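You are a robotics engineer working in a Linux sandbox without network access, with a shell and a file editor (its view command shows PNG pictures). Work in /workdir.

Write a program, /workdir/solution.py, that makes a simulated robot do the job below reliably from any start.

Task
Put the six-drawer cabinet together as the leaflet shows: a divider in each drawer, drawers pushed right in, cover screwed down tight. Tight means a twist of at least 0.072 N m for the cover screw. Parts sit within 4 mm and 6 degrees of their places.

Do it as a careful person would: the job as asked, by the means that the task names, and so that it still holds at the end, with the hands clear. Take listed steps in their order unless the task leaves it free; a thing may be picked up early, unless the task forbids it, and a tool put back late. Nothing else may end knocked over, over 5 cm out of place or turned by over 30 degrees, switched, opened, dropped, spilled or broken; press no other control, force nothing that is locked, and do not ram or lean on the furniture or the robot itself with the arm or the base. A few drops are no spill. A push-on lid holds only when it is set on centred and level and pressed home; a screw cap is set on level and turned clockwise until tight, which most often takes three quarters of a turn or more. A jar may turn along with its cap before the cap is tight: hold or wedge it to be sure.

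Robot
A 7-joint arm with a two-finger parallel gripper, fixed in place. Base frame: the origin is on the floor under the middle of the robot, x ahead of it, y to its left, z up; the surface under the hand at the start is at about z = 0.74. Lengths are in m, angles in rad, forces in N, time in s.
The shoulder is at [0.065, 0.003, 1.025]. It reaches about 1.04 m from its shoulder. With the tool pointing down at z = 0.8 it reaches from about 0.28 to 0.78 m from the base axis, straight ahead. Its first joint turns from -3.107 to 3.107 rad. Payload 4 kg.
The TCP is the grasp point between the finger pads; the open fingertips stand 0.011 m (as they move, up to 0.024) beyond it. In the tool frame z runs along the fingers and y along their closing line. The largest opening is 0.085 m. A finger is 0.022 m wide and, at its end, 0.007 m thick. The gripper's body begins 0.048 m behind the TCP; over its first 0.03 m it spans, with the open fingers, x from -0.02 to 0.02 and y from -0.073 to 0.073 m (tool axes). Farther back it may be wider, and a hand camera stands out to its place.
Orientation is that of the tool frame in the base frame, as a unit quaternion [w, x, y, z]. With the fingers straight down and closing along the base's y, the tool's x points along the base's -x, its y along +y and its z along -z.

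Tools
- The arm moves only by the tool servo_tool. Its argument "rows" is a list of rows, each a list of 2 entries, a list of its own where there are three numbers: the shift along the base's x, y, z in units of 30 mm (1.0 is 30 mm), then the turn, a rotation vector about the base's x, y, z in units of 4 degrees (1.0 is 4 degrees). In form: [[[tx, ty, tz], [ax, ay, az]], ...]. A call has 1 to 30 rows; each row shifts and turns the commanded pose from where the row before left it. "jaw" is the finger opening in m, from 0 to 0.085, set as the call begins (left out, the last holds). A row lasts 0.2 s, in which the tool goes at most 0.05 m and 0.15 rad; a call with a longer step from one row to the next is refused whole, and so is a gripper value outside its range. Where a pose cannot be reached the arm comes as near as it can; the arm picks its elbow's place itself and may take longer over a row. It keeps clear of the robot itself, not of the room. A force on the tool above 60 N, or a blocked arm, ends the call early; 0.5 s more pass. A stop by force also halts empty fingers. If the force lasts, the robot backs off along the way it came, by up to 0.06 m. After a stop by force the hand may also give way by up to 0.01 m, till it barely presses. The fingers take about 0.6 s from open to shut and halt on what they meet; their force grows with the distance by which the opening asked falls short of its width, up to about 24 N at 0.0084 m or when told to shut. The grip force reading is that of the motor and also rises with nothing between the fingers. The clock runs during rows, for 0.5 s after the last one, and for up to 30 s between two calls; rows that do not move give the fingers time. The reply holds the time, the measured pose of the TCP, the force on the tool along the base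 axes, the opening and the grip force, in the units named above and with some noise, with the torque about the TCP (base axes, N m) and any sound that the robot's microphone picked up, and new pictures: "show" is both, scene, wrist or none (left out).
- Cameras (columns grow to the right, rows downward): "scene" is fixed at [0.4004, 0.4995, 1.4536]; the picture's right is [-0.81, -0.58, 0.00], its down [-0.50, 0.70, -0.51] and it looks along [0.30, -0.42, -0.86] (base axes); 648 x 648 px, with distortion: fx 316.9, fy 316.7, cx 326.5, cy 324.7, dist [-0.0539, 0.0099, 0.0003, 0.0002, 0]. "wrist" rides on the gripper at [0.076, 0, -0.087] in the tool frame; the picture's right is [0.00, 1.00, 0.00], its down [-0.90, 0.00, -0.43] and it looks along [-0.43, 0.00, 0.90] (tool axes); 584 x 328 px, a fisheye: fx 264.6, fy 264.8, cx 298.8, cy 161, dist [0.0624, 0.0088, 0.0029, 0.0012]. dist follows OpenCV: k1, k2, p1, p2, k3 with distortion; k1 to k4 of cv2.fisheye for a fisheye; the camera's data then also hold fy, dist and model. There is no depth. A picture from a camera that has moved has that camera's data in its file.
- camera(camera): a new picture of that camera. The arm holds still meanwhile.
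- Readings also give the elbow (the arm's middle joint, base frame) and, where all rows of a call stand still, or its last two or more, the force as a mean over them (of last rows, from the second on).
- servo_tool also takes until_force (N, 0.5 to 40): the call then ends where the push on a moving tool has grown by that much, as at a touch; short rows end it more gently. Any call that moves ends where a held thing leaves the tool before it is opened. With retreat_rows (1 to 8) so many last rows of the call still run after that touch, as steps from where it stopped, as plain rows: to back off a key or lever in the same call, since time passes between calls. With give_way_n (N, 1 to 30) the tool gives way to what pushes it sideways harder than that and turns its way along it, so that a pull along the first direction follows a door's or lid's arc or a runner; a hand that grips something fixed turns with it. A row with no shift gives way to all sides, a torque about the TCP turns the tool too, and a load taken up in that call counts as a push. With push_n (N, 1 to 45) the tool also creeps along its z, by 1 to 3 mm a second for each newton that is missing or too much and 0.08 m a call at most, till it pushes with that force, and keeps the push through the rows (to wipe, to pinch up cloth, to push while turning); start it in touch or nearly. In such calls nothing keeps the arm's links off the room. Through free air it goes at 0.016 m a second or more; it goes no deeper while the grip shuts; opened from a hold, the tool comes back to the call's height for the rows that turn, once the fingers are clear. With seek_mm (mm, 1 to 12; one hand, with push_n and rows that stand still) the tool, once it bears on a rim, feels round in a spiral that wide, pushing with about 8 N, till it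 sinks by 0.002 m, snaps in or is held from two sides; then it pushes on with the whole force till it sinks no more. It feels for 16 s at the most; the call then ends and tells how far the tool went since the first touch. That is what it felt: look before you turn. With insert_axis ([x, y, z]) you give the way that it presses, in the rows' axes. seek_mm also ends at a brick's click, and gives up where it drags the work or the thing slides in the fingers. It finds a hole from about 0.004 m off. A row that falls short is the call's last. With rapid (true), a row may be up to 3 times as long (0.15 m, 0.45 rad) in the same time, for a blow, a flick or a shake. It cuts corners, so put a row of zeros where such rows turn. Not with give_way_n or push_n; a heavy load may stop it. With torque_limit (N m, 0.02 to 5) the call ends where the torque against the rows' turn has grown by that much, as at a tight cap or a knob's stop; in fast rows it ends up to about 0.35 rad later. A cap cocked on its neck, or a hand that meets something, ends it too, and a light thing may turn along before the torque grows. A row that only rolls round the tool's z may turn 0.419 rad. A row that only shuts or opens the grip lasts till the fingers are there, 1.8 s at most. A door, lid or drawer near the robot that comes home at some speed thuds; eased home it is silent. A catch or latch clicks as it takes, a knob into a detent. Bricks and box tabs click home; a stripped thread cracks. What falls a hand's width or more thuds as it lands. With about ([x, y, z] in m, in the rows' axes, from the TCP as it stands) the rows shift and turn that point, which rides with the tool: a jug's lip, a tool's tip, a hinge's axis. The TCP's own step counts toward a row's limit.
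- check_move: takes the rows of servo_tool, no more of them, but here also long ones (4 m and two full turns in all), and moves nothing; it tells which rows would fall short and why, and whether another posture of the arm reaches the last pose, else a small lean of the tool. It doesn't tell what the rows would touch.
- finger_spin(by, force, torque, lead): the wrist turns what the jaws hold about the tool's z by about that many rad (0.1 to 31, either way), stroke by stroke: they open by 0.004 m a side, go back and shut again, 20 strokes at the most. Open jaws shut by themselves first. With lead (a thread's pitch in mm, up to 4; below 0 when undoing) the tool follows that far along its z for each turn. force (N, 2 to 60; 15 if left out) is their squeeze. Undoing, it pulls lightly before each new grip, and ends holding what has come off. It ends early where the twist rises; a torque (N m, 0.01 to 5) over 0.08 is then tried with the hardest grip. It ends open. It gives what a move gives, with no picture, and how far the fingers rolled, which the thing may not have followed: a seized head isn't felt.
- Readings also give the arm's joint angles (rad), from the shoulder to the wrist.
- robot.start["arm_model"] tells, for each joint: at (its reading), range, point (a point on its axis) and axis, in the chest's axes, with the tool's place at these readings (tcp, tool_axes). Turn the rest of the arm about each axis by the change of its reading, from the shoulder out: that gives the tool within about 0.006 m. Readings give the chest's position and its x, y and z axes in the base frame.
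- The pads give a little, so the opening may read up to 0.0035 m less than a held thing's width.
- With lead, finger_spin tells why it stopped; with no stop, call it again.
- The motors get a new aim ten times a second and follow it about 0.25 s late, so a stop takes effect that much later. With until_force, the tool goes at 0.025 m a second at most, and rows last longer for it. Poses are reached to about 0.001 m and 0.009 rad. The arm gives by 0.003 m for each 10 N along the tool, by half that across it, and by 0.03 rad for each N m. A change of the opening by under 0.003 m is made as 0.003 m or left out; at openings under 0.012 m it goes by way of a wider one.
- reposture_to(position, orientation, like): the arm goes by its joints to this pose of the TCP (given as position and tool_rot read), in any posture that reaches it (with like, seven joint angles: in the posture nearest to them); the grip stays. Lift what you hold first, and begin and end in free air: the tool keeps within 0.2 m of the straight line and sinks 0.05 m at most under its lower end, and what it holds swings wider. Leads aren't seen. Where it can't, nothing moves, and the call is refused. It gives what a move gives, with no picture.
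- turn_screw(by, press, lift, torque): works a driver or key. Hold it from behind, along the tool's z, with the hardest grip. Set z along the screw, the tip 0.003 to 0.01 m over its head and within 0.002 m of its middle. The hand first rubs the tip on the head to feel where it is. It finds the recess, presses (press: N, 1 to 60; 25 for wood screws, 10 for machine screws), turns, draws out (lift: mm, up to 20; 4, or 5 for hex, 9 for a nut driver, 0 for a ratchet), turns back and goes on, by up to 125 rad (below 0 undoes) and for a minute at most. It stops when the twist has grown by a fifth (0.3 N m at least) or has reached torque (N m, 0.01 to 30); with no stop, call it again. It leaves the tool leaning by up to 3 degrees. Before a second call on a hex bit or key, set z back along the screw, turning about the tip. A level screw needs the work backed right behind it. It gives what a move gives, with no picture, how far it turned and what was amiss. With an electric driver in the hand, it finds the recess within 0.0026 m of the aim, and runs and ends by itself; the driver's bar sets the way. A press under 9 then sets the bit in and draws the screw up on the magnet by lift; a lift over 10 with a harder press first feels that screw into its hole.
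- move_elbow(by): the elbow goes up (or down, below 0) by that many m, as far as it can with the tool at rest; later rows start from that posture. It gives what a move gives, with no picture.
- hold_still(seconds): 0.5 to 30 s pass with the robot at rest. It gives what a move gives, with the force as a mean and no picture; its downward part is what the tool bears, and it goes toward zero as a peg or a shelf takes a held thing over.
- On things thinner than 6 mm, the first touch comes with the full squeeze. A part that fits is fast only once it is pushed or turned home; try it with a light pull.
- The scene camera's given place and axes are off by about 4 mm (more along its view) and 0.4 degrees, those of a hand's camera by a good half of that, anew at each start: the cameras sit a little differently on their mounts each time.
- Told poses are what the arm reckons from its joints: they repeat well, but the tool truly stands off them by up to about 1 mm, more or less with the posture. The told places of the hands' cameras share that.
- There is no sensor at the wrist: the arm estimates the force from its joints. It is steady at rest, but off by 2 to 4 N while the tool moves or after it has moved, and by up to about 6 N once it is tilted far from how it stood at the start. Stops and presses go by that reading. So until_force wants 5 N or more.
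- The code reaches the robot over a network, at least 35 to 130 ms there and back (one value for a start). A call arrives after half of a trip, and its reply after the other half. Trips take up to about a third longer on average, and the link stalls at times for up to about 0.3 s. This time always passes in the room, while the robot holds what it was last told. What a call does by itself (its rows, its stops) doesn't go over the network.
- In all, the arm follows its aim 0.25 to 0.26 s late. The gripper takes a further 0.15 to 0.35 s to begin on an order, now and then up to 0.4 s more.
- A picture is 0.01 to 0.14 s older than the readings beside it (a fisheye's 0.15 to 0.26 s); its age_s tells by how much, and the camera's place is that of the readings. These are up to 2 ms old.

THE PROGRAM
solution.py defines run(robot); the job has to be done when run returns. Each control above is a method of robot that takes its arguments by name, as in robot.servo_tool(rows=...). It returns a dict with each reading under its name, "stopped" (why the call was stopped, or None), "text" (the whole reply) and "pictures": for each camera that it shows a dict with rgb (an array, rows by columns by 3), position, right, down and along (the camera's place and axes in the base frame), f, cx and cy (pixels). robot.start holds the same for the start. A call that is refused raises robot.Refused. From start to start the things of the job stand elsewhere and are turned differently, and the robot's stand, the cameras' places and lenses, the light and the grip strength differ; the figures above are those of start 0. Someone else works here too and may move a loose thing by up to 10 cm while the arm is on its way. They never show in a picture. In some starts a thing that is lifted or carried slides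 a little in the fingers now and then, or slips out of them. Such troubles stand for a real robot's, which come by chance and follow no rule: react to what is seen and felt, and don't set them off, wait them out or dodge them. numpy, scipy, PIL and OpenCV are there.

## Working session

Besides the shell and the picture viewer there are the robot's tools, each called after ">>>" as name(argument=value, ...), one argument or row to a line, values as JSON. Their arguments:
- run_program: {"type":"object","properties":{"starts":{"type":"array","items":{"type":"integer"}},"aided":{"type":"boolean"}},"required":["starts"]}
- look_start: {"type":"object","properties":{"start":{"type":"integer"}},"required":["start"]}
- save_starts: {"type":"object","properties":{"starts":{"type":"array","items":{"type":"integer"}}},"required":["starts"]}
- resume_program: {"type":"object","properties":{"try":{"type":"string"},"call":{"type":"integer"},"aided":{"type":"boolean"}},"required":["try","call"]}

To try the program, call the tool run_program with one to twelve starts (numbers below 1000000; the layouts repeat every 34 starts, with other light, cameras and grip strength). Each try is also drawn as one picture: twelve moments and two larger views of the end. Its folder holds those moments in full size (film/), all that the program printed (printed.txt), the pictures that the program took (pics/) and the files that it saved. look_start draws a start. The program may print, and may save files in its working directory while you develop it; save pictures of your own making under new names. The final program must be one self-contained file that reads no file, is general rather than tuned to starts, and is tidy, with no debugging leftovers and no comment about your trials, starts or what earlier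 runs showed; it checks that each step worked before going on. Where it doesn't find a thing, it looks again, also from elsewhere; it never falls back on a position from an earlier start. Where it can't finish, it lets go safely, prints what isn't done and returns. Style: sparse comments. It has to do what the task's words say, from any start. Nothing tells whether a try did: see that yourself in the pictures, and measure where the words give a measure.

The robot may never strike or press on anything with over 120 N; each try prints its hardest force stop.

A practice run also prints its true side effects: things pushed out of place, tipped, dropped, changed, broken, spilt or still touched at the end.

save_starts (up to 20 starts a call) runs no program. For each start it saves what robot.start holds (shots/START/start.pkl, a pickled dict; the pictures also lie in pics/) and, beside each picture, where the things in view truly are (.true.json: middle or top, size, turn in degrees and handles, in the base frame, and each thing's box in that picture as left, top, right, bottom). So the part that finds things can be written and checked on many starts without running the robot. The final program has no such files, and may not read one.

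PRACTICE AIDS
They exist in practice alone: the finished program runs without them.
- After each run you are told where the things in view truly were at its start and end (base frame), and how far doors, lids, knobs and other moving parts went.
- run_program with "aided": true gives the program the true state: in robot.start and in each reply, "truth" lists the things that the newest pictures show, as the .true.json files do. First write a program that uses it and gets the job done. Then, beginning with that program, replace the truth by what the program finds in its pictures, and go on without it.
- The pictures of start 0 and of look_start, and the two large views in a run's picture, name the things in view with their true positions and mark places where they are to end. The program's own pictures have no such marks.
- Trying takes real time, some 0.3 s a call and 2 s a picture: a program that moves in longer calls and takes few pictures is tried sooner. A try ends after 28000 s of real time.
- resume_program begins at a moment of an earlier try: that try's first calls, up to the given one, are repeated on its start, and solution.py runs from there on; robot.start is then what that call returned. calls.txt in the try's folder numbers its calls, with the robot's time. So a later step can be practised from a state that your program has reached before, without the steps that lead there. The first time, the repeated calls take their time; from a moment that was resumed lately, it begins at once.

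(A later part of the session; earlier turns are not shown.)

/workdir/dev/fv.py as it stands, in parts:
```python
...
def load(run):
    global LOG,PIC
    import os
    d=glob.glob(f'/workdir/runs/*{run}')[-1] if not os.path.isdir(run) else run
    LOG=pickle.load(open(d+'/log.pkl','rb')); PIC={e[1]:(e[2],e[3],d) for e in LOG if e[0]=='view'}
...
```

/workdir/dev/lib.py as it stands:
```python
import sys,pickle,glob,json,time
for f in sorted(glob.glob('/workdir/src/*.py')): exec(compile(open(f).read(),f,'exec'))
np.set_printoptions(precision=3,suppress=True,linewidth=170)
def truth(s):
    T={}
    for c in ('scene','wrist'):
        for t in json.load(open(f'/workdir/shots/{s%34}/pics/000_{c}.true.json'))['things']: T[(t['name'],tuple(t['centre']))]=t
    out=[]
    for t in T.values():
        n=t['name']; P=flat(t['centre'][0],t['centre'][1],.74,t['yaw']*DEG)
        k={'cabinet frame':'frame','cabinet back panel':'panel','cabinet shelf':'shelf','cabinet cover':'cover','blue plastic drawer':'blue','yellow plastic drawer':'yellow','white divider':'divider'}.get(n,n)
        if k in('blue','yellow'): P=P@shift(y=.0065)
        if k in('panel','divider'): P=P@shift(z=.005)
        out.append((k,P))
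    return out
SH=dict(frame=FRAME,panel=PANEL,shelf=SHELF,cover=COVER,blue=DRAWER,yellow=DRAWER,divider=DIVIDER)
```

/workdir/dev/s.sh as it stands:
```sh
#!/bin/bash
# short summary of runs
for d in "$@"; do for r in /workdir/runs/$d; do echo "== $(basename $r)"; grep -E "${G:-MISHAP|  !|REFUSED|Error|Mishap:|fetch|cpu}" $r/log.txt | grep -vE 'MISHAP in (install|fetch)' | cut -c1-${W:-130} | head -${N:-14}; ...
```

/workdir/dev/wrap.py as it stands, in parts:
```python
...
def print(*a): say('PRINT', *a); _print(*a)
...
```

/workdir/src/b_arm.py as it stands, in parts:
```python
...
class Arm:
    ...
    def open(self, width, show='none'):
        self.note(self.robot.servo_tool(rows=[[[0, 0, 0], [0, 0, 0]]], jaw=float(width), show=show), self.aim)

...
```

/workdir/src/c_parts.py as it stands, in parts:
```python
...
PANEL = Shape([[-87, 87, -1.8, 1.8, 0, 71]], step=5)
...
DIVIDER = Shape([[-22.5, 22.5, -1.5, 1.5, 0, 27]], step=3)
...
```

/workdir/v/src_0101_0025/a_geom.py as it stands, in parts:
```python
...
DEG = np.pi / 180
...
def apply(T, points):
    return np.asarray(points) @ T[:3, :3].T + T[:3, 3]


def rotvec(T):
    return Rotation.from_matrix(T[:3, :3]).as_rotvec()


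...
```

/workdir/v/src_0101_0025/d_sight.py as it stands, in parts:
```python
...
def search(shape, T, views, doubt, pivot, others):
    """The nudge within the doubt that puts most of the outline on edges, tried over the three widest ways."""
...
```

>>> run_program(
  starts=[6,7,8,9],
  aided=true,
)

```text
start 6: the program ran to its end; ended at 2162 s after 889 calls; force stops 0; side effects: none; picture: runs/027_start6/film.png
truly, at the start (base frame, m): cabinet frame middle [0.632, 0.012, 0.786], turned -10.0 degrees; cabinet back panel middle [0.601, -0.246, 0.78], turned -87.0 degrees; cabinet shelf middle [0.733, -0.202, 0.758], turned -72.0 degrees; blue plastic drawer middle [0.5, 0.267, 0.756], turned -84.0 degrees; white divider middle [0.466, 0.186, 0.758], turned -90.0 degrees; blue plastic drawer middle [0.491, 0.503, 0.756], turned 115.0 degrees; white divider middle [0.5, 0.186, 0.758], turned -90.0 degrees; blue plastic drawer middle [0.652, 0.348, 0.756], turned -91.0 degrees; white divider middle [0.534, 0.186, 0.758], turned -90.0 degrees; yellow plastic drawer middle [0.501, 0.383, 0.756], turned -77.0 degrees; white divider middle [0.568, 0.186, 0.758], turned -90.0 degrees; yellow plastic drawer middle [0.731, 0.273, 0.756], turned -88.0 degrees; white divider middle [0.602, 0.186, 0.758], turned -90.0 degrees; yellow plastic drawer middle [0.736, 0.477, 0.756], turned -167.0 degrees; white divider middle [0.636, 0.186, 0.758], turned -90.0 degrees; cabinet cover middle [0.487, -0.245, 0.762], turned -91.0 degrees
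truly, at the end (base frame, m): cabinet frame middle [0.633, 0.012, 0.786], turned -10.0 degrees; cabinet shelf middle [0.633, 0.011, 0.808], turned -9.0 degrees; blue plastic drawer middle [0.576, 0.015, 0.772], turned -10.0 degrees; blue plastic drawer middle [0.688, -0.004, 0.772], turned -10.0 degrees; blue plastic drawer middle [0.632, 0.006, 0.772], turned -10.0 degrees; yellow plastic drawer middle [0.576, 0.015, 0.81], turned -9.0 degrees; yellow plastic drawer middle [0.633, 0.006, 0.81], turned -9.0 degrees; yellow plastic drawer middle [0.689, -0.004, 0.81], turned -10.0 degrees; cabinet cover middle [0.633, 0.013, 0.848], turned -10.0 degrees; cover screw middle [0.725, -0.003, 0.827], turned 142.0 degrees; slotted divider block middle [0.572, 0.186, 0.747], turned -90.0 degrees; slotted panel block middle [0.602, -0.246, 0.75], turned -86.0 degrees
The cabinet is assembled.

start 7: the program ran to its end; ended at 522 s after 211 calls; force stops 0; side effects: none; picture: runs/027_start7/film.png
truly, at the start (base frame, m): cabinet frame middle [0.557, -0.12, 0.786], turned 9.0 degrees; cabinet back panel middle [0.529, -0.376, 0.78], turned -87.0 degrees; cabinet shelf middle [0.655, -0.374, 0.758], turned -88.0 degrees; blue plastic drawer middle [0.47, 0.171, 0.756], turned -87.0 degrees; white divider middle [0.419, 0.037, 0.758], turned -75.0 degrees; blue plastic drawer middle [0.428, 0.407, 0.756], turned -46.0 degrees; white divider middle [0.451, 0.046, 0.758], turned -75.0 degrees; blue plastic drawer middle [0.622, 0.256, 0.756], turned -99.0 degrees; white divider middle [0.484, 0.055, 0.758], turned -75.0 degrees; yellow plastic drawer middle [0.471, 0.287, 0.756], turned -79.0 degrees; white divider middle [0.517, 0.064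, 0.758], turned -75.0 degrees; yellow plastic drawer middle [0.619, 0.168, 0.756], turned -90.0 degrees; white divider middle [0.55, 0.073, 0.758], turned -75.0 degrees; yellow plastic drawer middle [0.666, 0.395, 0.756], turned -115.0 degrees; white divider middle [0.583, 0.082, 0.758], turned -75.0 degrees; cabinet cover middle [0.429, -0.309, 0.762], turned -88.0 degrees
truly, at the end (base frame, m): cabinet frame middle [0.557, -0.12, 0.786], turned 9.0 degrees; cabinet back panel middle [0.496, -0.385, 0.757], turned -85.0 degrees; cabinet shelf middle [0.655, -0.374, 0.758], turned -88.0 degrees; blue plastic drawer middle [0.47, 0.171, 0.756], turned -87.0 degrees; white divider middle [0.419, 0.037, 0.758], turned -75.0 degrees; blue plastic drawer middle [0.428, 0.407, 0.756], turned -46.0 degrees; white divider middle [0.451, 0.046, 0.758], turned -75.0 degrees; blue plastic drawer middle [0.622, 0.256, 0.756], turned -99.0 degrees; white divider middle [0.484, 0.055, 0.758], turned -75.0 degrees; yellow plastic drawer middle [0.471, 0.287, 0.756], turned -79.0 degrees; white divider middle [0.517, 0.064, 0.758], turned -75.0 degrees; yellow plastic drawer middle [0.619, 0.168, 0.756], turned -90.0 degrees; white divider middle [0.55, 0.073, 0.758], turned -75.0 degrees; yellow plastic drawer middle [0.666, 0.395, 0.756], turned -115.0 degrees; white divider middle [0.583, 0.082, 0.758], turned -75.0 degrees; cabinet cover middle [0.43, -0.309, 0.762], turned -88.0 degrees
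Not done: fitting a back panel into the frame and the steps after it; the back panel is not in its holder.

start 8: the program ran to its end; ended at 950 s after 445 calls; force stops 0; side effects: none; picture: runs/027_start8/film.png
truly, at the start (base frame, m): cabinet frame middle [0.572, 0.062, 0.786], turned 103.0 degrees; cabinet back panel middle [0.613, -0.172, 0.78], turned -80.0 degrees; cabinet shelf middle [0.752, -0.039, 0.758], turned 69.0 degrees; blue plastic drawer middle [0.517, 0.321, 0.756], turned -89.0 degrees; white divider middle [0.486, 0.236, 0.758], turned -93.0 degrees; blue plastic drawer middle [0.478, 0.487, 0.756], turned -101.0 degrees; white divider middle [0.52, 0.234, 0.758], turned -93.0 degrees; blue plastic drawer middle [0.64, 0.405, 0.756], turned -89.0 degrees; white divider middle [0.554, 0.232, 0.758], turned -93.0 degrees; yellow plastic drawer middle [0.509, 0.401, 0.756], turned -90.0 degrees; white divider middle [0.588, 0.23, 0.758], turned -93.0 degrees; yellow plastic drawer middle [0.686, 0.326, 0.756], turned -84.0 degrees; white divider middle [0.622, 0.228, 0.758], turned -93.0 degrees; yellow plastic drawer middle [0.621, 0.513, 0.756], turned -73.0 degrees; white divider middle [0.656, 0.227, 0.758], turned -93.0 degrees; cabinet cover middle [0.487, -0.202, 0.762], turned -82.0 degrees
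truly, at the end (base frame, m): cabinet frame middle [0.572, 0.062, 0.786], turned 103.0 degrees; cabinet back panel middle [0.577, -0.173, 0.755], turned -81.0 degrees; cabinet shelf middle [0.752, -0.039, 0.758], turned 69.0 degrees; blue plastic drawer middle [0.517, 0.321, 0.756], turned -89.0 degrees; white divider middle [0.486, 0.236, 0.758], turned -93.0 degrees; blue plastic drawer middle [0.478, 0.487, 0.756], turned -101.0 degrees; white divider middle [0.52, 0.234, 0.758], turned -93.0 degrees; blue plastic drawer middle [0.64, 0.405, 0.756], turned -89.0 degrees; white divider middle [0.554, 0.232, 0.758], turned -93.0 degrees; yellow plastic drawer middle [0.509, 0.401, 0.756], turned -90.0 degrees; white divider middle [0.588, 0.23, 0.758], turned -93.0 degrees; yellow plastic drawer middle [0.686, 0.326, 0.756], turned -84.0 degrees; white divider middle [0.622, 0.228, 0.758], turned -93.0 degrees; yellow plastic drawer middle [0.621, 0.513, 0.756], turned -73.0 degrees; white divider middle [0.656, 0.227, 0.758], turned -93.0 degrees; cabinet cover middle [0.487, -0.202, 0.762], turned -82.0 degrees
Not done: fitting a back panel into the frame and the steps after it; the back panel cannot be taken.

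start 9: the program ran to its end; ended at 1890 s after 709 calls; force stops 0; side effects: none; picture: runs/027_start9/film.png
truly, at the start (base frame, m): cabinet frame middle [0.586, 0.078, 0.786], turned -26.0 degrees; cabinet back panel middle [0.608, -0.224, 0.78], turned -80.0 degrees; cabinet shelf middle [0.78, -0.186, 0.758], turned -100.0 degrees; blue plastic drawer middle [0.485, 0.326, 0.756], turned -93.0 degrees; white divider middle [0.486, 0.229, 0.758], turned -90.0 degrees; blue plastic drawer middle [0.501, 0.571, 0.756], turned -156.0 degrees; white divider middle [0.52, 0.229, 0.758], turned -90.0 degrees; blue plastic drawer middle [0.654, 0.405, 0.756], turned -76.0 degrees; white divider middle [0.554, 0.229, 0.758], turned -90.0 degrees; yellow plastic drawer middle [0.472, 0.43, 0.756], turned -105.0 degrees; white divider middle [0.588, 0.23, 0.758], turned -90.0 degrees; yellow plastic drawer middle [0.692, 0.316, 0.756], turned -93.0 degrees; white divider middle [0.622, 0.23, 0.758], turned -90.0 degrees; yellow plastic drawer middle [0.709, 0.558, 0.756], turned -35.0 degrees; white divider middle [0.656, 0.23, 0.758], turned -90.0 degrees; cabinet cover middle [0.476, -0.144, 0.762], turned -89.0 degrees
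truly, at the end (base frame, m): cabinet frame middle [0.587, 0.078, 0.786], turned -26.0 degrees; cabinet back panel middle [0.61, 0.124, 0.791], turned -26.0 degrees; cabinet cover middle [0.587, 0.077, 0.848], turned -26.0 degrees; cover screw middle [0.802, 0.197, 0.744], turned 86.0 degrees; cover screw middle [0.671, 0.036, 0.827], turned 78.0 degrees; slotted divider block middle [0.592, 0.23, 0.747], turned -90.0 degrees; leaflet middle [0.943, 0.14, 0.873], turned -89.0 degrees; slotted panel block middle [0.608, -0.225, 0.75], turned -80.0 degrees
Could not withdraw in good order: the arm was stopped: it fell short.
Not done: screwing the cover down and the steps after it; the arm was stopped: it fell short.
```

```bash
cd /workdir; G='MISHAP|  !|REFUSED|fetch|cpu|LOCATE|transfer|RESULT|END|specks|lying|head' N=40 W=190 dev/s.sh 027_start6 027_start7 027_start8
```

```text
== 027_start6
  86   204 fetch blue drawer 
  86   204 transfer blue drawer 0 w3 c0.11 (4, 270, 1) 
  91   227   MISHAP in take the blue drawer is not taken
 108   280 LOCATE 343 blue drawer spot [488.0, 498.0, 766.0] at [493.8, 503.6, 756.2] up [0.0, -0.01, 1.0] merit 0.71 4s
 119   308 fetch blue drawer 
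 119   308 transfer blue drawer 0 w3 c0.12 (5, 150, 0) 
 289   643 fetch yellow drawer 
 289   643 transfer yellow drawer 0 w3 c0.17 (6, 225, 1) 
 513  1030 head 8.0
 517  1094   ! finger_spin z120  fingers rolled: 14.486|strokes: 6
 521  1111 head 6.3
 526  1176   ! finger_spin z120  fingers rolled: 14.486|strokes: 6
 530  1193 head 4.5
 536  1263   ! finger_spin z118  fingers rolled: 9.407|strokes: 7
 539  1277 head 3.4
 552  1299   ! finger_spin z118 the twist at the wrist rose to the torque asked for fingers rolled: 0.035|strokes: 2
 555  1312 head 3.2
 562  1352   ! finger_spin z117 the twist at the wrist rose to the torque asked for fingers rolled: 2.147|strokes: 5
 578  1394 specks table [(7.4, 0.74, 0.122), (5.7, 0.684, -0.382), (3.8, 0.704, 0.19), (3.3, 0.628, -0.258), (3.2, 0.632, -0.298), (3.1, 0.632, -0.282)]
 578  1394 specks teal [(9.2, 0.68, 0.002), (9.1, 0.592, 0.018), (3.9, 0.728, -0.002), (3.1, 0.6, -0.042), (2.5, 0.652, -0.05), (2.5, 0.632, -0.046)]
 578  1394 specks wood [(4.4, 0.536, 0.21), (3.6, 0.5, 0.21), (3.6, 0.5, 0.194), (3.4, 0.568, 0.214), (3.2, 0.536, 0.166), (3.2, 0.568, 0.194)]
 578  1394 specks wood [(2.1, 0.604, -0.278), (2.1, 0.6, -0.206), (2.0, 0.6, -0.222), (2.0, 0.6, -0.238), (1.9, 0.604, -0.254), (1.9, 0.596, -0.19)]
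 581  1412    lying [0.6811, 0.0045] 155 0.59
 585  1432    lying [0.5915, 0.0194] 110 0.62
 588  1449    lying [0.7395, 0.1241] -65 0.8
 588  1449 fetch screw 
 588  1449 transfer screw 0 w8 c0.33 (0, 150, 0) 
 589  1483    lying [0.7385, 0.1246] -65 0.76
 603  1505    lying [0.519, 0.3526] -65 0.76
 604  1512    lying [0.5205, 0.3492] -65 0.81
 713  1630   MISHAP in feel_in the screw does not go in
 744  1714 specks table [(10.1, 0.452, 0.106), (5.4, 0.684, -0.386), (4.1, 0.704, 0.186), (3.3, 0.596, -0.322), (3.1, 0.704, 0.202), (2.9, 0.628, -0.254)]
 744  1714 specks teal [(9.7, 0.68, 0.006), (8.2, 0.592, 0.022), (4.0, 0.728, -0.002), (2.0, 0.732, 0.038), (2.0, 0.72, -0.042), (1.9, 0.56, 0.086)]
 744  1714 specks wood [(4.0, 0.536, 0.218), (3.6, 0.468, 0.218), (3.3, 0.536, 0.166), (3.2, 0.5, 0.194), (3.1, 0.5, 0.166), (3.1, 0.5, 0.214)]
 744  1714 specks wood [(2.2, 0.604, -0.278), (2.2, 0.604, -0.258), (2.1, 0.6, -0.218)]
 747  1735    lying [0.452, 0.106] -125 0.82
 748  1743    lying [0.4496, 0.1036] -130 0.81
 828  1841 head 9.4
 842  1919   ! finger_spin z121  fingers rolled: 14.992|strokes: 6
 846  1937 head 4.5
== 027_start7
  22    89   MISHAP in insert the back panel has slid in the fingers
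  59   143   MISHAP in insert the back panel has slid in the fingers
  80   180   MISHAP in insert the back panel has slid in the fingers
  88   195   MISHAP in take the stand is not where it was
 110   246 fetch back panel 
 122   284   MISHAP in take the stand is not where it was
 144   335 fetch back panel 
 156   373   MISHAP in take the stand is not where it was
 178   425 fetch back panel 
 199   478 fetch back panel 
 210   517   MISHAP in take the back panel is not in its holder
 211   522 cpu 79
== 027_start8
  76   151   MISHAP in insert the back panel has slid in the fingers
 163   268   MISHAP in insert the back panel does not go in
 182   321 LOCATE 515 back panel spot [520.0, 66.0, 831.0] at [522.0, 60.9, 826.9] up [-0.47, -0.0, 0.88] merit 0.70 5s
 182   321 fetch back panel 
 182   321 transfer back panel 0 w4 c0.28 (0, 180, 1) 
 243   418   MISHAP in insert the back panel does not go in
 262   472 LOCATE 728 back panel spot [616.0, -142.0, 795.0] at [617.9, -171.2, 779.5] up [0.0, -0.01, 1.0] merit 0.65 4s
 262   472 fetch back panel 
 262   472 transfer back panel 0 w4 c0.28 (0, 180, 0) 
 333   563   MISHAP in insert the back panel does not go in
 351   611 LOCATE 957 back panel spot [568.0, -158.0, 771.0] at [578.6, -173.2, 754.4] up [0.01, 0.93, 0.36] merit 0.65 4s
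 351   611 fetch back panel 
 366   664 LOCATE 1003 back panel spot [568.0, -158.0, 771.0] at [578.3, -173.4, 754.1] up [0.01, 0.94, 0.35] merit 0.63 4s
 366   664 fetch back panel 
 382   718 LOCATE 1051 back panel spot [568.0, -166.0, 771.0] at [577.9, -173.3, 756.0] up [0.02, 0.94, 0.33] merit 0.56 5s
 382   718 fetch back panel 
 397   773 LOCATE 1097 back panel spot [568.0, -158.0, 771.0] at [578.5, -173.1, 754.4] up [0.01, 0.94, 0.35] merit 0.60 5s
 397   773 fetch back panel 
 413   830 LOCATE 1145 back panel spot [568.0, -158.0, 771.0] at [578.4, -173.0, 754.4] up [0.01, 0.93, 0.36] merit 0.61 5s
 413   830 fetch back panel 
 429   885 LOCATE 1193 back panel spot [568.0, -166.0, 771.0] at [578.5, -173.2, 754.5] up [0.01, 0.93, 0.36] merit 0.62 5s
 429   885 fetch back panel 
 444   939 LOCATE 1239 back panel spot [568.0, -158.0, 771.0] at [578.5, -173.1, 754.4] up [0.01, 0.93, 0.36] merit 0.63 4s
 444   939 fetch back panel 
 445   950 cpu 115
```

View /workdir/runs/027_start6/film.png

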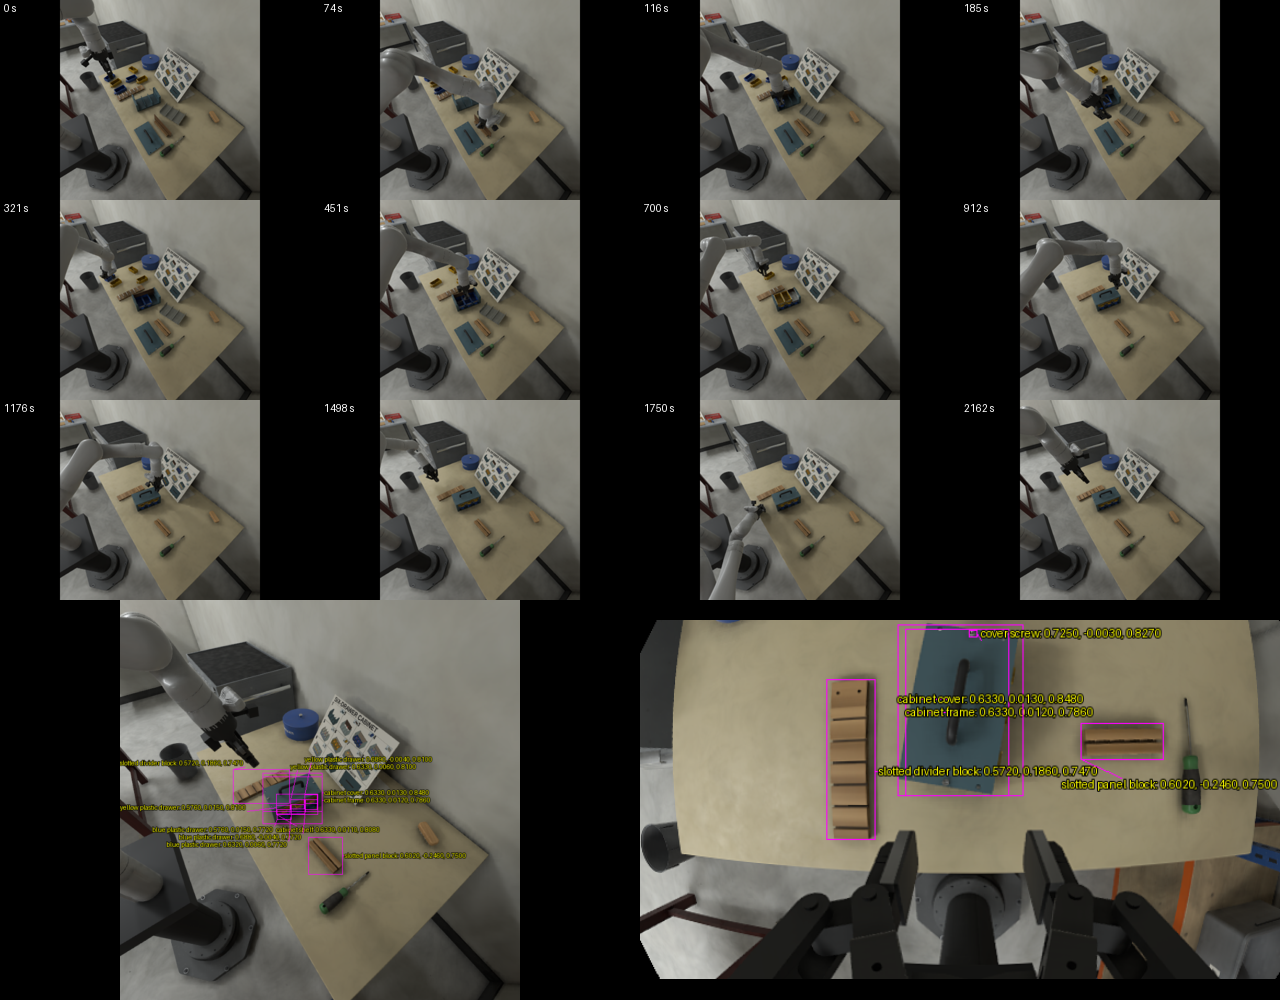

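```bash
cd /workdir && sed -n 1,75p runs/027_start7/log.txt | cut -c1-150
```

```text
   0     0 recover 
  15    62 calibrate (1.5 0.0 -2.9 | 0.2 -0.1 0.1) 0.7386
  15    62    facing FRAME 0.35
  15    62    facing DRAWER 0.51
  15    62    facing DRAWER 0.51
  15    62    facing DRAWER 0.29
  15    62    facing DRAWER 0.44
  15    62    facing DRAWER 0.46
  15    62    facing DRAWER 0.45
  15    62 found frame 0.49(556,-118,9) cover 0.63(429,-306,92) blue  0.50(474,172,-87) blue  0.48(625,256,-99) blue  0.47(431,411,-46) yello 0.59(622
  15    62 take back panel w4 c0.00 None
  17    78    fit 50 whole4 (-0.1 0.8 -0.0 | -0.0 -0.0 0.0) 0.55/276
  17    78    fit 51 STAND (-0.0 -0.0 -0.0 | 0.0 0.0 0.1) 0.55/217
  17    78    fit 52 PANEL (-4.2 0.3 -0.0 | 0.0 -0.0 0.1) 0.61/61
  20    83    fit 60 PANEL (0.0 -0.0 0.0 | 0.0 0.0 -0.1) 0.54/44
  21    84 insert frame  
  22    89    fit 66 PANEL (0.0 -0.2 -0.0 | 0.0 0.0 -0.1) 0.49/43
  22    89    end 4.1
  22    89   MISHAP in insert the back panel has slid in the fingers
  22    89 recover 
  22    89 put_back
  23    94    fit 70 STAND (-1.1 0.2 0.0 | -0.0 0.0 -0.0) 0.79/170
  24    96    fit 74 STAND (-0.0 -0.2 0.0 | -0.0 -0.0 0.3) 0.65/97
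  25    96    settle 0.38 -> 0.38 in 0
  26    99 release stand
  28   102 take back panel w4 c0.00 None
  29   105    fit 88 whole4 (0.6 4.1 0.0 | 0.0 0.0 0.7) 0.53/271
  29   105    fit 89 STAND (-0.0 0.4 0.0 | -0.0 0.0 -0.7) 0.57/211
  29   105    fit 90 PANEL (1.1 -0.7 0.0 | 0.0 0.0 0.4) 0.67/60
  32   109    fit 98 PANEL (0.0 -0.1 0.0 | 0.0 -0.0 0.1) 0.59/43
  33   111 insert frame  
  34   116    fit 104 PANEL (0.0 -0.1 -0.0 | -0.0 0.0 -0.1) 0.49/41
  34   116    end -1.2
  34   116    fit 105 FRAME (-0.5 0.2 0.3 | 0.0 0.0 -0.0) 0.71/648
  35   118    fit 109 PANEL (0.0 0.1 -0.0 | 0.0 -0.0 -0.0) 0.52/43
  35   118    end -1.4
  35   118    fit 110 FRAME (0.3 0.3 0.4 | 0.0 0.0 -0.1) 0.69/662
  42   124    settle 1.09 -> 0.38 in 6
  43   126   touch row 5: z157.5
  44   127    fit 130 PANEL (0.0 0.0 0.0 | -0.0 -0.0 -0.1) 0.56/44
  44   127    end -1.9
  46   129    fit 136 PANEL (0.0 -0.1 -0.0 | -0.0 -0.0 0.2) 0.55/43
  46   129    end -1.8
  46   129    fit 137 FRAME (-0.2 -0.5 -0.3 | 0.0 0.0 0.0) 0.70/675
  47   131    fit 141 PANEL (0.0 0.0 0.0 | 0.0 -0.0 0.0) 0.60/43
  47   131    end -1.8
  47   131    fit 142 FRAME (-0.1 0.3 0.1 | 0.0 -0.0 0.1) 0.67/661
  54   136    settle 0.72 -> 0.29 in 6
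  55   138   touch row 4: z157.6
  56   139    fit 162 PANEL (0.0 0.1 -0.0 | -0.0 0.0 -0.1) 0.66/36
  56   139    end -1.9
  58   141    fit 168 PANEL (-0.0 -0.1 -0.0 | -0.0 0.0 0.1) 0.47/40
  58   141    end -1.8
  58   141    fit 169 FRAME (0.0 -0.1 -0.1 | 0.0 0.0 -0.1) 0.70/646
  59   143    fit 173 PANEL (0.0 0.0 -0.0 | 0.0 0.0 0.0) 0.52/43
  59   143    end -2.2
  59   143   MISHAP in insert the back panel has slid in the fingers
  59   143 recover 
  59   143 put_back
  60   148    fit 177 STAND (0.4 -4.0 0.1 | -0.0 0.0 0.5) 0.76/125
  61   149    fit 181 STAND (-0.1 0.0 -0.0 | -0.0 -0.0 0.2) 0.58/96
  63   151    settle 0.40 -> 0.37 in 1
  64   153 release stand
  66   156 take back panel w4 c0.00 None
  67   159    fit 197 whole4 (1.0 -0.2 0.1 | 0.0 -0.0 0.7) 0.52/277
  67   159    fit 198 STAND (0.0 -0.1 0.0 | 0.0 0.0 0.1) 0.54/215
  67   159    fit 199 PANEL (-2.4 0.6 -0.0 | -0.0 -0.0 -0.4) 0.66/61
  70   163    fit 207 PANEL (-0.0 0.1 -0.0 | 0.0 -0.0 0.1) 0.68/44
  71   165 insert frame  
  72   170    fit 213 PANEL (-0.0 -0.0 -0.0 | 0.0 -0.0 -0.1) 0.62/40
  72   170    end 0.3
  72   170    fit 214 FRAME (-0.3 0.0 0.0 | 0.0 0.0 -0.0) 0.70/624
  73   172    fit 218 PANEL (-0.0 -0.0 -0.0 | 0.0 -0.0 0.0) 0.52/42
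  73   172    end 0.7
  73   172    fit 219 FRAME (0.6 0.3 0.2 | 0.0 0.0 -0.0) 0.65/578
```

```bash
cd /workdir && sed -n 1,100p runs/027_start8/log.txt | cut -c1-120
```

```text
   0     0 recover 
  15    59 calibrate (-0.9 1.1 -0.5 | -0.1 0.1 -0.2) 0.7387
  15    59    facing FRAME 0.45
  15    59    facing DRAWER 0.56
  15    59    facing DRAWER 0.63
  15    59    facing DRAWER 0.55
  15    59    facing DRAWER 0.52
  15    59    facing DRAWER 0.48
  15    59    facing DRAWER 0.42
  15    59 found frame 0.47(575,62,103) cover 0.60(491,-203,98) blue  0.52(651,406,-89) blue  0.51(527,322,-89) blue  0.
  15    59 take back panel w4 c0.00 None
  17    76    fit 50 whole4 (-1.1 0.1 0.0 | -0.0 0.0 0.2) 0.53/271
  17    76    fit 51 STAND (0.3 0.1 0.0 | -0.0 0.0 -0.1) 0.57/213
  17    76    fit 52 PANEL (-0.3 -0.5 0.0 | 0.0 -0.0 0.4) 0.45/57
  20    81    fit 60 PANEL (-0.0 0.3 -0.0 | 0.0 -0.0 -0.1) 0.84/38
  21    82 insert frame  
  22    86    fit 66 PANEL (0.0 -0.0 0.0 | 0.0 -0.0 0.1) 0.71/38
  22    86    end 0.3
  22    86    fit 67 FRAME (0.3 -0.4 0.1 | 0.0 -0.0 0.0) 0.73/538
  23    88    fit 71 PANEL (0.0 0.2 0.0 | -0.0 -0.0 0.2) 0.72/40
  23    88    end 0.2
  23    88    fit 72 FRAME (-0.2 0.2 0.4 | 0.0 -0.0 -0.0) 0.72/558
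  30    94    settle 0.80 -> 0.25 in 6
  32    96    fit 92 PANEL (0.0 -0.1 0.0 | -0.0 0.0 0.2) 0.59/42
  32    96    end 0.2
  33    99   touch row 11 z120.9
  34   100    fit 98 PANEL (-0.0 -0.2 -0.0 | 0.0 0.0 -0.3) 0.60/30
  36   103    fit 104 PANEL (0.0 0.1 0.0 | 0.0 -0.0 -0.1) 0.70/38
  36   103    end 0.3
  36   103    fit 105 FRAME (0.1 0.1 0.0 | -0.0 -0.0 0.0) 0.75/582
  37   105    fit 109 PANEL (0.0 0.1 0.0 | -0.0 0.0 0.3) 0.66/39
  37   105    end 0.4
  37   105    fit 110 FRAME (-0.3 -0.1 -0.0 | -0.0 -0.0 0.0) 0.74/570
  44   111    settle 0.69 -> 0.54 in 6
  46   113    fit 130 PANEL (0.0 -0.0 0.0 | -0.0 -0.0 0.1) 0.52/35
  46   113    end 0.4
  47   116   touch row 11 z120.5
  48   117    fit 136 PANEL (-0.0 -0.1 -0.0 | 0.0 0.0 -0.2) 0.61/34
  50   120    fit 142 PANEL (0.0 0.0 0.0 | 0.0 -0.0 -0.2) 0.78/38
  50   120    end 0.1
  50   120    fit 143 FRAME (0.5 0.0 0.1 | 0.0 -0.0 -0.0) 0.74/563
  51   122    fit 147 PANEL (0.0 0.1 0.0 | -0.0 0.0 0.4) 0.69/39
  51   122    end 0.4
  51   122    fit 148 FRAME (-0.3 0.1 0.0 | 0.0 -0.0 0.0) 0.72/561
  61   130    settle 1.35 -> 0.37 in 9
  63   132    fit 174 PANEL (0.0 -0.1 0.0 | -0.0 0.0 0.1) 0.66/42
  63   132    end 0.5
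  64   135   touch row 11 z120.7
  65   136    fit 180 PANEL (0.0 0.0 0.0 | 0.0 -0.0 -0.2) 0.55/33
  67   139    fit 186 PANEL (0.0 0.0 -0.0 | 0.0 -0.0 -0.2) 0.70/38
  67   139    end 0.4
  67   139    fit 187 FRAME (-0.1 0.0 -0.2 | -0.0 -0.0 0.0) 0.75/558
  68   142    fit 191 PANEL (0.0 0.1 0.0 | 0.0 -0.0 0.2) 0.53/39
  68   142    end 0.1
  68   142    fit 192 FRAME (0.2 -0.2 -0.1 | -0.0 -0.0 -0.0) 0.73/553
  70   143    settle 0.63 -> 0.29 in 1
  71   145   touch row 5: z155.3
  72   146    fit 202 PANEL (0.0 -0.0 -0.0 | 0.0 0.0 0.1) 0.56/34
  72   146    end -1.5
  73   148   touch row 6: z146.1
  74   149    fit 208 PANEL (-0.0 0.1 -0.0 | -0.0 0.0 0.3) 0.41/50
  76   151    fit 214 PANEL (0.0 -0.2 -0.0 | 0.0 0.0 -0.6) 0.32/38
  76   151    end inf
  76   151   MISHAP in insert the back panel has slid in the fingers
  76   151 recover 
  76   151 put_back
  77   154    fit 218 STAND (1.7 0.1 -0.1 | 0.0 -0.0 0.6) 0.69/174
  78   156    fit 222 STAND (-0.3 0.4 0.1 | -0.0 -0.0 -0.9) 0.58/111
  84   160    settle 0.44 -> 0.16 in 5
  85   163 release stand
  87   166 take back panel w4 c0.00 None
  88   168    fit 246 whole4 (2.0 -0.6 0.0 | -0.0 -0.0 0.3) 0.47/274
  88   168    fit 247 STAND (0.4 -0.6 0.0 | -0.0 0.0 0.3) 0.50/214
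  88   168    fit 248 PANEL (-0.4 1.1 -0.0 | -0.0 0.0 -0.1) 0.54/60
  91   173    fit 256 PANEL (-0.0 0.2 -0.0 | 0.0 -0.0 -0.1) 0.83/39
  92   175 insert frame  
  93   178    fit 262 PANEL (-0.0 -0.0 -0.0 | 0.0 0.0 -0.0) 0.76/38
  93   178    end -0.0
  93   178    fit 263 FRAME (-0.1 0.1 0.1 | -0.0 -0.0 -0.1) 0.76/601
  94   181    fit 267 PANEL (0.0 0.0 0.0 | -0.0 0.0 0.4) 0.56/39
  94   181    end -0.0
  94   181    fit 268 FRAME (-0.2 0.2 0.2 | -0.0 -0.0 0.0) 0.72/550
  95   182    settle 0.29 -> 0.29 in 0
  97   184    fit 276 PANEL (0.0 -0.1 0.0 | 0.0 0.0 0.0) 0.55/53
  97   184    end 0.3
  98   187   touch row 11 z120.3
  99   188    fit 282 PANEL (-0.0 -0.1 -0.0 | 0.0 0.0 -0.2) 0.51/29
 101   191    fit 288 PANEL (-0.0 0.0 -0.0 | 0.0 0.0 -0.0) 0.76/38
 101   191    end -0.0
 101   191    fit 289 FRAME (-0.0 -0.3 -0.3 | -0.0 -0.0 -0.0) 0.73/574
 102   193    fit 293 PANEL (0.0 0.0 0.0 | 0.0 0.0 0.1) 0.73/38
 102   193    end 0.2
 102   193    fit 294 FRAME (0.0 0.4 0.0 | 0.0 -0.0 0.0) 0.75/550
 111   200    settle 1.20 -> 0.45 in 8
 113   202    fit 318 PANEL (0.0 0.2 -0.0 | -0.0 0.0 0.1) 0.57/54
 113   202    end 0.4
 114   205   touch row 11 z120.1
 115   206    fit 324 PANEL (-0.0 -0.3 -0.0 | 0.0 -0.0 -0.1) 0.46/30
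 117   209    fit 330 PANEL (-0.0 0.1 -0.0 | 0.0 0.0 -0.2) 0.77/38
 117   209    end -0.0
```

```bash
cd /workdir && cat > dev/ends.py <<'E'
import sys,glob,re
for pat in sys.argv[1:]:
  for d in sorted(glob.glob('/workdir/runs/'+pat)):
    try: L=open(d+'/log.txt').read().split('\n')
    except: continue
    print('==',d[-12:]); cur=None
    for l in L:
        m=re.search(r'take (back panel|divider)',l)
        if m or re.search(r' take |cpu|recover',l):
            if cur: print('  ',cur[:170])
            cur=(l[:4]+' '+m.group(1)[:3]+' ') if m else None; first=1
        elif cur:
            m=re.search(r'fit \d+ (PANEL|DIVIDER) \((\S+) (\S+)',l)
            if m and first: cur+='x%s y%s | '%m.group(2,3); first=0
            m=re.search(r'end (\S+)',l)
            if m: cur+=m.group(1)+' '
            m=re.search(r'touch.* z(\S+)',l)
            if m: cur+='T%s '%m.group(1)
            if 'MISHAP' in l: cur+='!'+l.split('the')[-1][:20]
            if '=>' in l: cur+='OK '
E
python dev/ends.py '025*' '027*' '024*' '022*'
```

```text
== s/025_start0
     15 bac x-0.4 y0.5 | -0.3 0.1 -1.2 inf ! fingers! fingers
     38 bac x0.1 y0.3 | -0.0 0.2 0.3 OK 
    103 div x0.3 y-0.1 | 0.6 OK 
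    123 div x-0.2 y0.0 | 1.4 OK 
    138 div x0.1 y0.0 | 1.0 OK 
    306 div x0.2 y0.0 | 0.8 OK 
    322 div x0.2 y0.1 | 1.3 OK 
    337 div x0.3 y0.1 | 1.0 OK 
== s/025_start3
     15 bac x0.3 y0.3 | -0.4 0.1 -0.3 -0.4 -0.3 -0.4 -0.7 -0.7 0.2 OK 
    151 div x0.1 y-0.1 | 0.9 OK 
    166 div x0.3 y0.1 | 1.2 OK 
    181 div x0.2 y-0.3 | 0.9 OK 
    343 div x0.0 y-0.2 | 
    359 div x-0.1 y-0.2 | 1.1 OK 
    376 div x0.4 y-0.2 | 1.0 OK ! 397   853   MISHAP 
== s/027_start6
     15 bac x-0.8 y0.9 | -0.1 -0.1 0.4 OK 
    155 div x1.1 y-0.2 | 0.4 T84.5 0.4 OK 
    175 div x0.1 y-0.0 | 0.3 T57.4 OK 
    189 div x-0.1 y-0.0 | 1.4 OK 
    316 div x-0.2 y-0.1 | 1.4 OK 
    330 div x-0.0 y0.0 | 1.3 OK 
    344 div x0.3 y0.1 | 1.0 OK 
== s/027_start7
     15 bac x-4.2 y0.3 | 4.1 ! fingers
     28 bac x1.1 y-0.7 | -1.2 -1.4 T157.5 -1.9 -1.8 -1.8 T157.6 -1.9 -1.8 -2.2 ! fingers
     66 bac x-2.4 y0.6 | 0.3 0.7 T155.9 -0.8 T153.9 -3.6 ! fingers
     87 bac 
    121 bac 
    155 bac 
    209 bac x0.3 y0.1 | 
== s/027_start8
     15 bac x-0.3 y-0.5 | 0.3 0.2 0.2 T120.9 0.3 0.4 0.4 T120.5 0.1 0.4 0.5 T120.7 0.4 0.1 T155.3 -1.5 T146.1 inf ! fingers
     87 bac x-0.4 y1.1 | -0.0 -0.0 0.3 T120.3 -0.0 0.2 0.4 T120.1 -0.0 -0.0 1.8 T124.3 -0.2 -0.1 -0.0 T123.3 -0.1 -0.2 -0.0 T118.7 -0.5 -0.4 -0.2 T124.8 ! back panel does no
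    182 bac x0.1 y-0.1 | T97.2 T97.2 T97.1 T97.2 T88.8 T88.8 ! back panel does not
    262 bac x-0.1 y-0.1 | T97.1 T96.8 T96.9 T96.7 T96.2 T96.9 ! back panel does not
== s/027_start9
     17 bac x-0.2 y0.1 | 0.1 0.1 -0.2 -0.0 0.1 T158.4 -0.1 -0.1 -0.1 T158.1 -0.2 -0.0 0.2 -0.1 OK 
    157 div x0.4 y-0.2 | 0.3 OK 
    171 div x-0.1 y0.1 | 0.9 OK 
    185 div x0.1 y0.1 | 0.9 OK 
    311 div x0.3 y0.1 | 1.0 T95.6 OK 
    325 div x0.2 y0.2 | 1.1 T94.7 OK 
    339 div x0.2 y0.2 | 1.0 OK 
== s/024_start0
== s/024_start1
== s/022_start0
== s/022_start1
```

```bash
cd /workdir && python dev/fv.py 027_start8 1.1 2 full 52 71+72 92 98 && python dev/fv.py 027_start8 1.1 2 full 52 71+72 92 98 >/dev/null; ls v/a.png
```

```text
v/a.png
```

View /workdir/v/a.png

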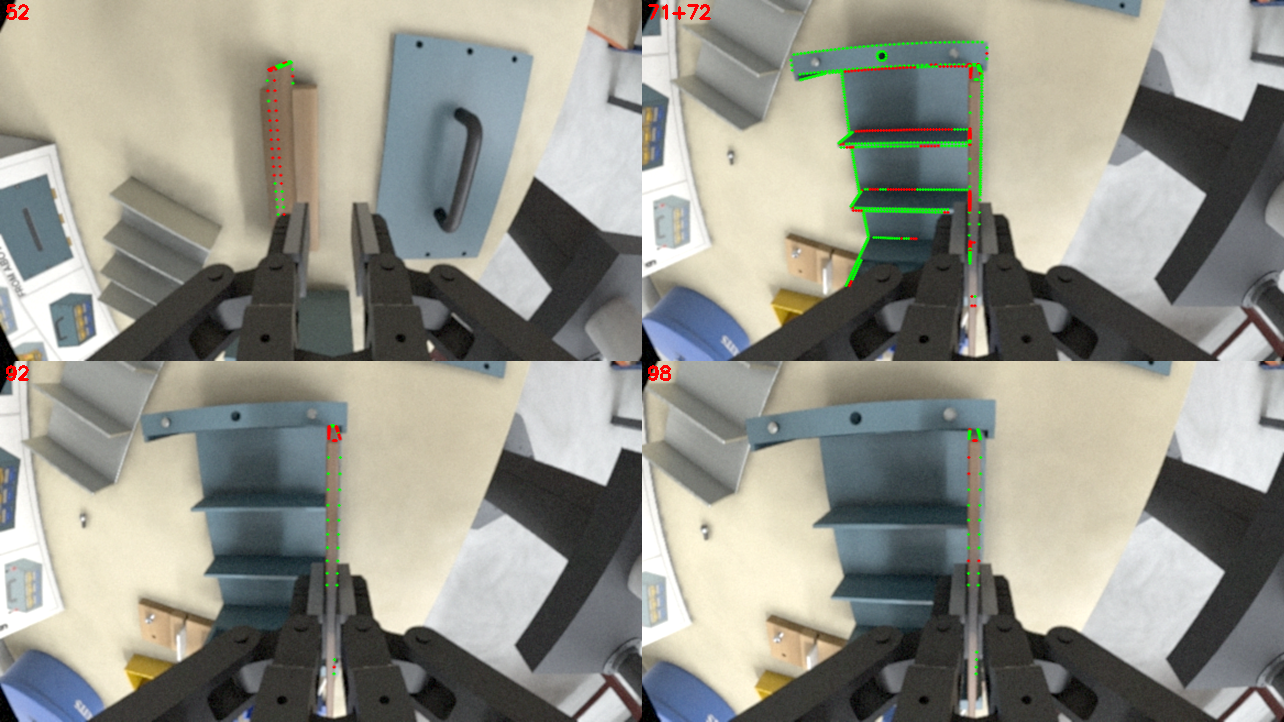

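```bash
cd /workdir && cat dev/lib.py | head -30; python - <<'E'
exec(open('/workdir/dev/fv.py').read())
load('027_start8')
for e in LOG:
    if e[0]=='truth' and e[1] in (20,22,23,32,34,46,48):
        for t in e[2]:
            if t['name'] in ('cabinet frame','cabinet back panel'): print(e[1],{k:v for k,v in t.items() if k not in('box','boxes')})
E
```

```text
import sys,pickle,glob,json,time
for f in sorted(glob.glob('/workdir/src/*.py')): exec(compile(open(f).read(),f,'exec'))
np.set_printoptions(precision=3,suppress=True,linewidth=170)
def truth(s):
    T={}
    for c in ('scene','wrist'):
        for t in json.load(open(f'/workdir/shots/{s%34}/pics/000_{c}.true.json'))['things']: T[(t['name'],tuple(t['centre']))]=t
    out=[]
    for t in T.values():
        n=t['name']; P=flat(t['centre'][0],t['centre'][1],.74,t['yaw']*DEG)
        k={'cabinet frame':'frame','cabinet back panel':'panel','cabinet shelf':'shelf','cabinet cover':'cover','blue plastic drawer':'blue','yellow plastic drawer':'yellow','white divider':'divider'}.get(n,n)
        if k in('blue','yellow'): P=P@shift(y=.0065)
        if k in('panel','divider'): P=P@shift(z=.005)
        out.append((k,P))
    return out
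SH=dict(frame=FRAME,panel=PANEL,shelf=SHELF,cover=COVER,blue=DRAWER,yellow=DRAWER,divider=DIVIDER)
20 {'name': 'cabinet frame', 'centre': [0.572, 0.062, 0.786], 'size': [0.2, 0.116, 0.092], 'yaw': 103.0, 'tilt': 0, 'foot_top_z': [0.74, 0.832]}
20 {'name': 'cabinet back panel', 'centre': [0.614, -0.172, 0.781], 'size': [0.174, 0.004, 0.071], 'yaw': -79.0, 'tilt': 0, 'foot_top_z': [0.745, 0.816]}
22 {'name': 'cabinet frame', 'centre': [0.572, 0.062, 0.786], 'size': [0.2, 0.116, 0.092], 'yaw': 103.0, 'tilt': 0, 'foot_top_z': [0.74, 0.832]}
22 {'name': 'cabinet back panel', 'centre': [0.524, 0.05, 0.898], 'size': [0.174, 0.004, 0.071], 'yaw': -77.0, 'tilt': 0, 'foot_top_z': [0.862, 0.933]}
23 {'name': 'cabinet frame', 'centre': [0.572, 0.062, 0.786], 'size': [0.2, 0.116, 0.092], 'yaw': 103.0, 'tilt': 0, 'foot_top_z': [0.74, 0.832]}
23 {'name': 'cabinet back panel', 'centre': [0.524, 0.05, 0.868], 'size': [0.174, 0.004, 0.071], 'yaw': -77.0, 'tilt': 0, 'foot_top_z': [0.832, 0.903]}
32 {'name': 'cabinet frame', 'centre': [0.572, 0.062, 0.786], 'size': [0.2, 0.116, 0.092], 'yaw': 103.0, 'tilt': 0, 'foot_top_z': [0.74, 0.832]}
32 {'name': 'cabinet back panel', 'centre': [0.524, 0.05, 0.857], 'size': [0.174, 0.004, 0.071], 'yaw': -77.0, 'tilt': 0, 'foot_top_z': [0.822, 0.893]}
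34 {'name': 'cabinet frame', 'centre': [0.572, 0.062, 0.786], 'size': [0.2, 0.116, 0.092], 'yaw': 103.0, 'tilt': 0, 'foot_top_z': [0.74, 0.832]}
34 {'name': 'cabinet back panel', 'centre': [0.524, 0.051, 0.825], 'size': [0.174, 0.004, 0.071], 'yaw': -77.0, 'tilt': 0, 'foot_top_z': [0.79, 0.861]}
46 {'name': 'cabinet frame', 'centre': [0.572, 0.062, 0.786], 'size': [0.2, 0.116, 0.092], 'yaw': 103.0, 'tilt': 0, 'foot_top_z': [0.74, 0.832]}
46 {'name': 'cabinet back panel', 'centre': [0.524, 0.05, 0.858], 'size': [0.174, 0.004, 0.071], 'yaw': -77.0, 'tilt': 0, 'foot_top_z': [0.822, 0.894]}
48 {'name': 'cabinet frame', 'centre': [0.572, 0.062, 0.786], 'size': [0.2, 0.116, 0.092], 'yaw': 103.0, 'tilt': 0, 'foot_top_z': [0.74, 0.832]}
48 {'name': 'cabinet back panel', 'centre': [0.524, 0.051, 0.825], 'size': [0.174, 0.004, 0.071], 'yaw': -77.0, 'tilt': 0, 'foot_top_z': [0.79, 0.861]}
```

```bash
cd /workdir && python - <<'E'
exec(open('/workdir/dev/fv.py').read())
load('027_start8')
for i in (66,67,71,72,92,98,104,105,109,110,130,136):
    e=LOG[i]; T=e[8][0]; sh=globals()[e[2]]
    print(i,e[1],e[2],(apply(T,sh.centre)*1e3).round(1),(rotvec(T)/DEG).round(2), T[2,:3].round(4))
for e in LOG:
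    if e[0]=='call' and 21<=e[1]<=35: print(e[1],e[4]['position'],e[4]['tool_rot'],e[4]['force'],e[4]['width'],np.round(e[4]['joint angles'],2))
E
python dev/fv.py 027_start8 4 3 220,20,380,200 c23 71+72 c32 c34 c46 c48
```

```text
66 22 PANEL [524.9  49.8 896.9] [  0.     0.04 103.14] [-0.     0.001  1.   ]
67 22 FRAME [574.1  62.1 786.9] [ -0.    -0.   103.33] [ 0. -0.  1.]
71 23 PANEL [524.9  49.8 866.6] [  0.04   0.04 102.9 ] [0.    0.001 1.   ]
72 23 FRAME [573.9  62.3 787.2] [ -0.   -0.  103.3] [ 0. -0.  1.]
92 32 PANEL [524.8  50.6 856.5] [ -0.29   0.1  103.05] [-0.004 -0.002  1.   ]
98 34 PANEL [525.2  50.9 824.6] [ -0.31  -0.02 103.37] [-0.004 -0.003  1.   ]
104 36 PANEL [524.4  50.2 897.5] [ -0.34  -0.04 103.46] [-0.004 -0.004  1.   ]
105 36 FRAME [574.   62.4 787.3] [ -0.   -0.  103.3] [ 0. -0.  1.]
109 37 PANEL [524.7  50.  866.9] [ -0.33  -0.03 103.17] [-0.004 -0.004  1.   ]
110 37 FRAME [573.7  62.3 787.3] [ -0.    -0.   103.31] [ 0. -0.  1.]
130 46 PANEL [524.9  50.2 856.8] [ -0.35   0.03 103.03] [-0.004 -0.003  1.   ]
136 48 PANEL [525.4  51.  824.3] [ -0.39  -0.01 103.25] [-0.005 -0.004  1.   ]
21 [0.6177, -0.1945, 0.8512] [-0.001, 0.771, -0.637, 0.0] [0.8, -1.3, -1.7] 0.004 [-0.37  0.84 -0.06  1.22  0.05  1.09 -1.08]
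22 [0.5292, 0.0283, 0.9331] [0.0, 0.784, -0.621, -0.001] [0.6, -0.9, -2.0] 0.004 [-0.01  0.49 -0.1   1.6   0.05  1.06 -1.45]
23 [0.5294, 0.0283, 0.9029] [0.0, 0.784, -0.621, -0.001] [2.2, 0.5, 0.5] 0.004 [-0.01  0.53 -0.1   1.64  0.06  0.98 -1.45]
24 [0.5296, 0.0284, 0.9017] [0.0, 0.784, -0.621, -0.001] [1.6, 0.6, 0.9] 0.004 [-0.01  0.53 -0.1   1.64  0.06  0.97 -1.45]
25 [0.5292, 0.0285, 0.9014] [0.0, 0.785, -0.619, 0.002] [1.8, 0.5, 0.9] 0.004 [-0.    0.53 -0.1   1.65  0.06  0.96 -1.45]
26 [0.5291, 0.0285, 0.9012] [0.0, 0.785, -0.619, 0.002] [1.8, 0.8, 1.0] 0.004 [-0.    0.53 -0.1   1.65  0.06  0.96 -1.45]
27 [0.5291, 0.0285, 0.9012] [0.0, 0.785, -0.619, 0.002] [1.9, 0.7, 0.8] 0.004 [-0.    0.53 -0.1   1.65  0.06  0.96 -1.45]
28 [0.5291, 0.0285, 0.9012] [0.0, 0.785, -0.619, 0.002] [1.8, 0.7, 1.0] 0.004 [-0.    0.53 -0.1   1.65  0.06  0.96 -1.45]
29 [0.5291, 0.0285, 0.9012] [0.0, 0.785, -0.619, 0.002] [1.9, 0.8, 0.9] 0.004 [-0.    0.53 -0.1   1.65  0.06  0.96 -1.45]
30 [0.529, 0.0292, 0.9012] [0.0, 0.785, -0.619, 0.002] [2.2, 0.2, 0.0] 0.004 [-0.    0.53 -0.1   1.65  0.06  0.96 -1.45]
31 [0.5291, 0.0291, 0.8925] [0.0, 0.785, -0.619, 0.002] [1.8, 0.5, -0.1] 0.004 [-0.    0.54 -0.09  1.66  0.06  0.94 -1.45]
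32 [0.5291, 0.0291, 0.8928] [0.0, 0.785, -0.619, 0.002] [1.7, 0.4, -0.1] 0.004 [-0.    0.54 -0.09  1.66  0.06  0.94 -1.45]
33 [0.5294, 0.0295, 0.8609] [-0.001, 0.785, -0.619, 0.002] [0.9, 0.8, 0.6] 0.004 [-0.01  0.59 -0.11  1.7   0.08  0.86 -1.47]
34 [0.5294, 0.0296, 0.8609] [-0.001, 0.785, -0.619, 0.002] [1.1, 0.6, 0.2] 0.004 [-0.01  0.59 -0.11  1.7   0.08  0.86 -1.47]
35 [0.5288, 0.0294, 0.9037] [-0.001, 0.785, -0.619, 0.002] [1.8, 0.1, -0.5] 0.004 [-0.01  0.52 -0.11  1.65  0.07  0.97 -1.46]
```

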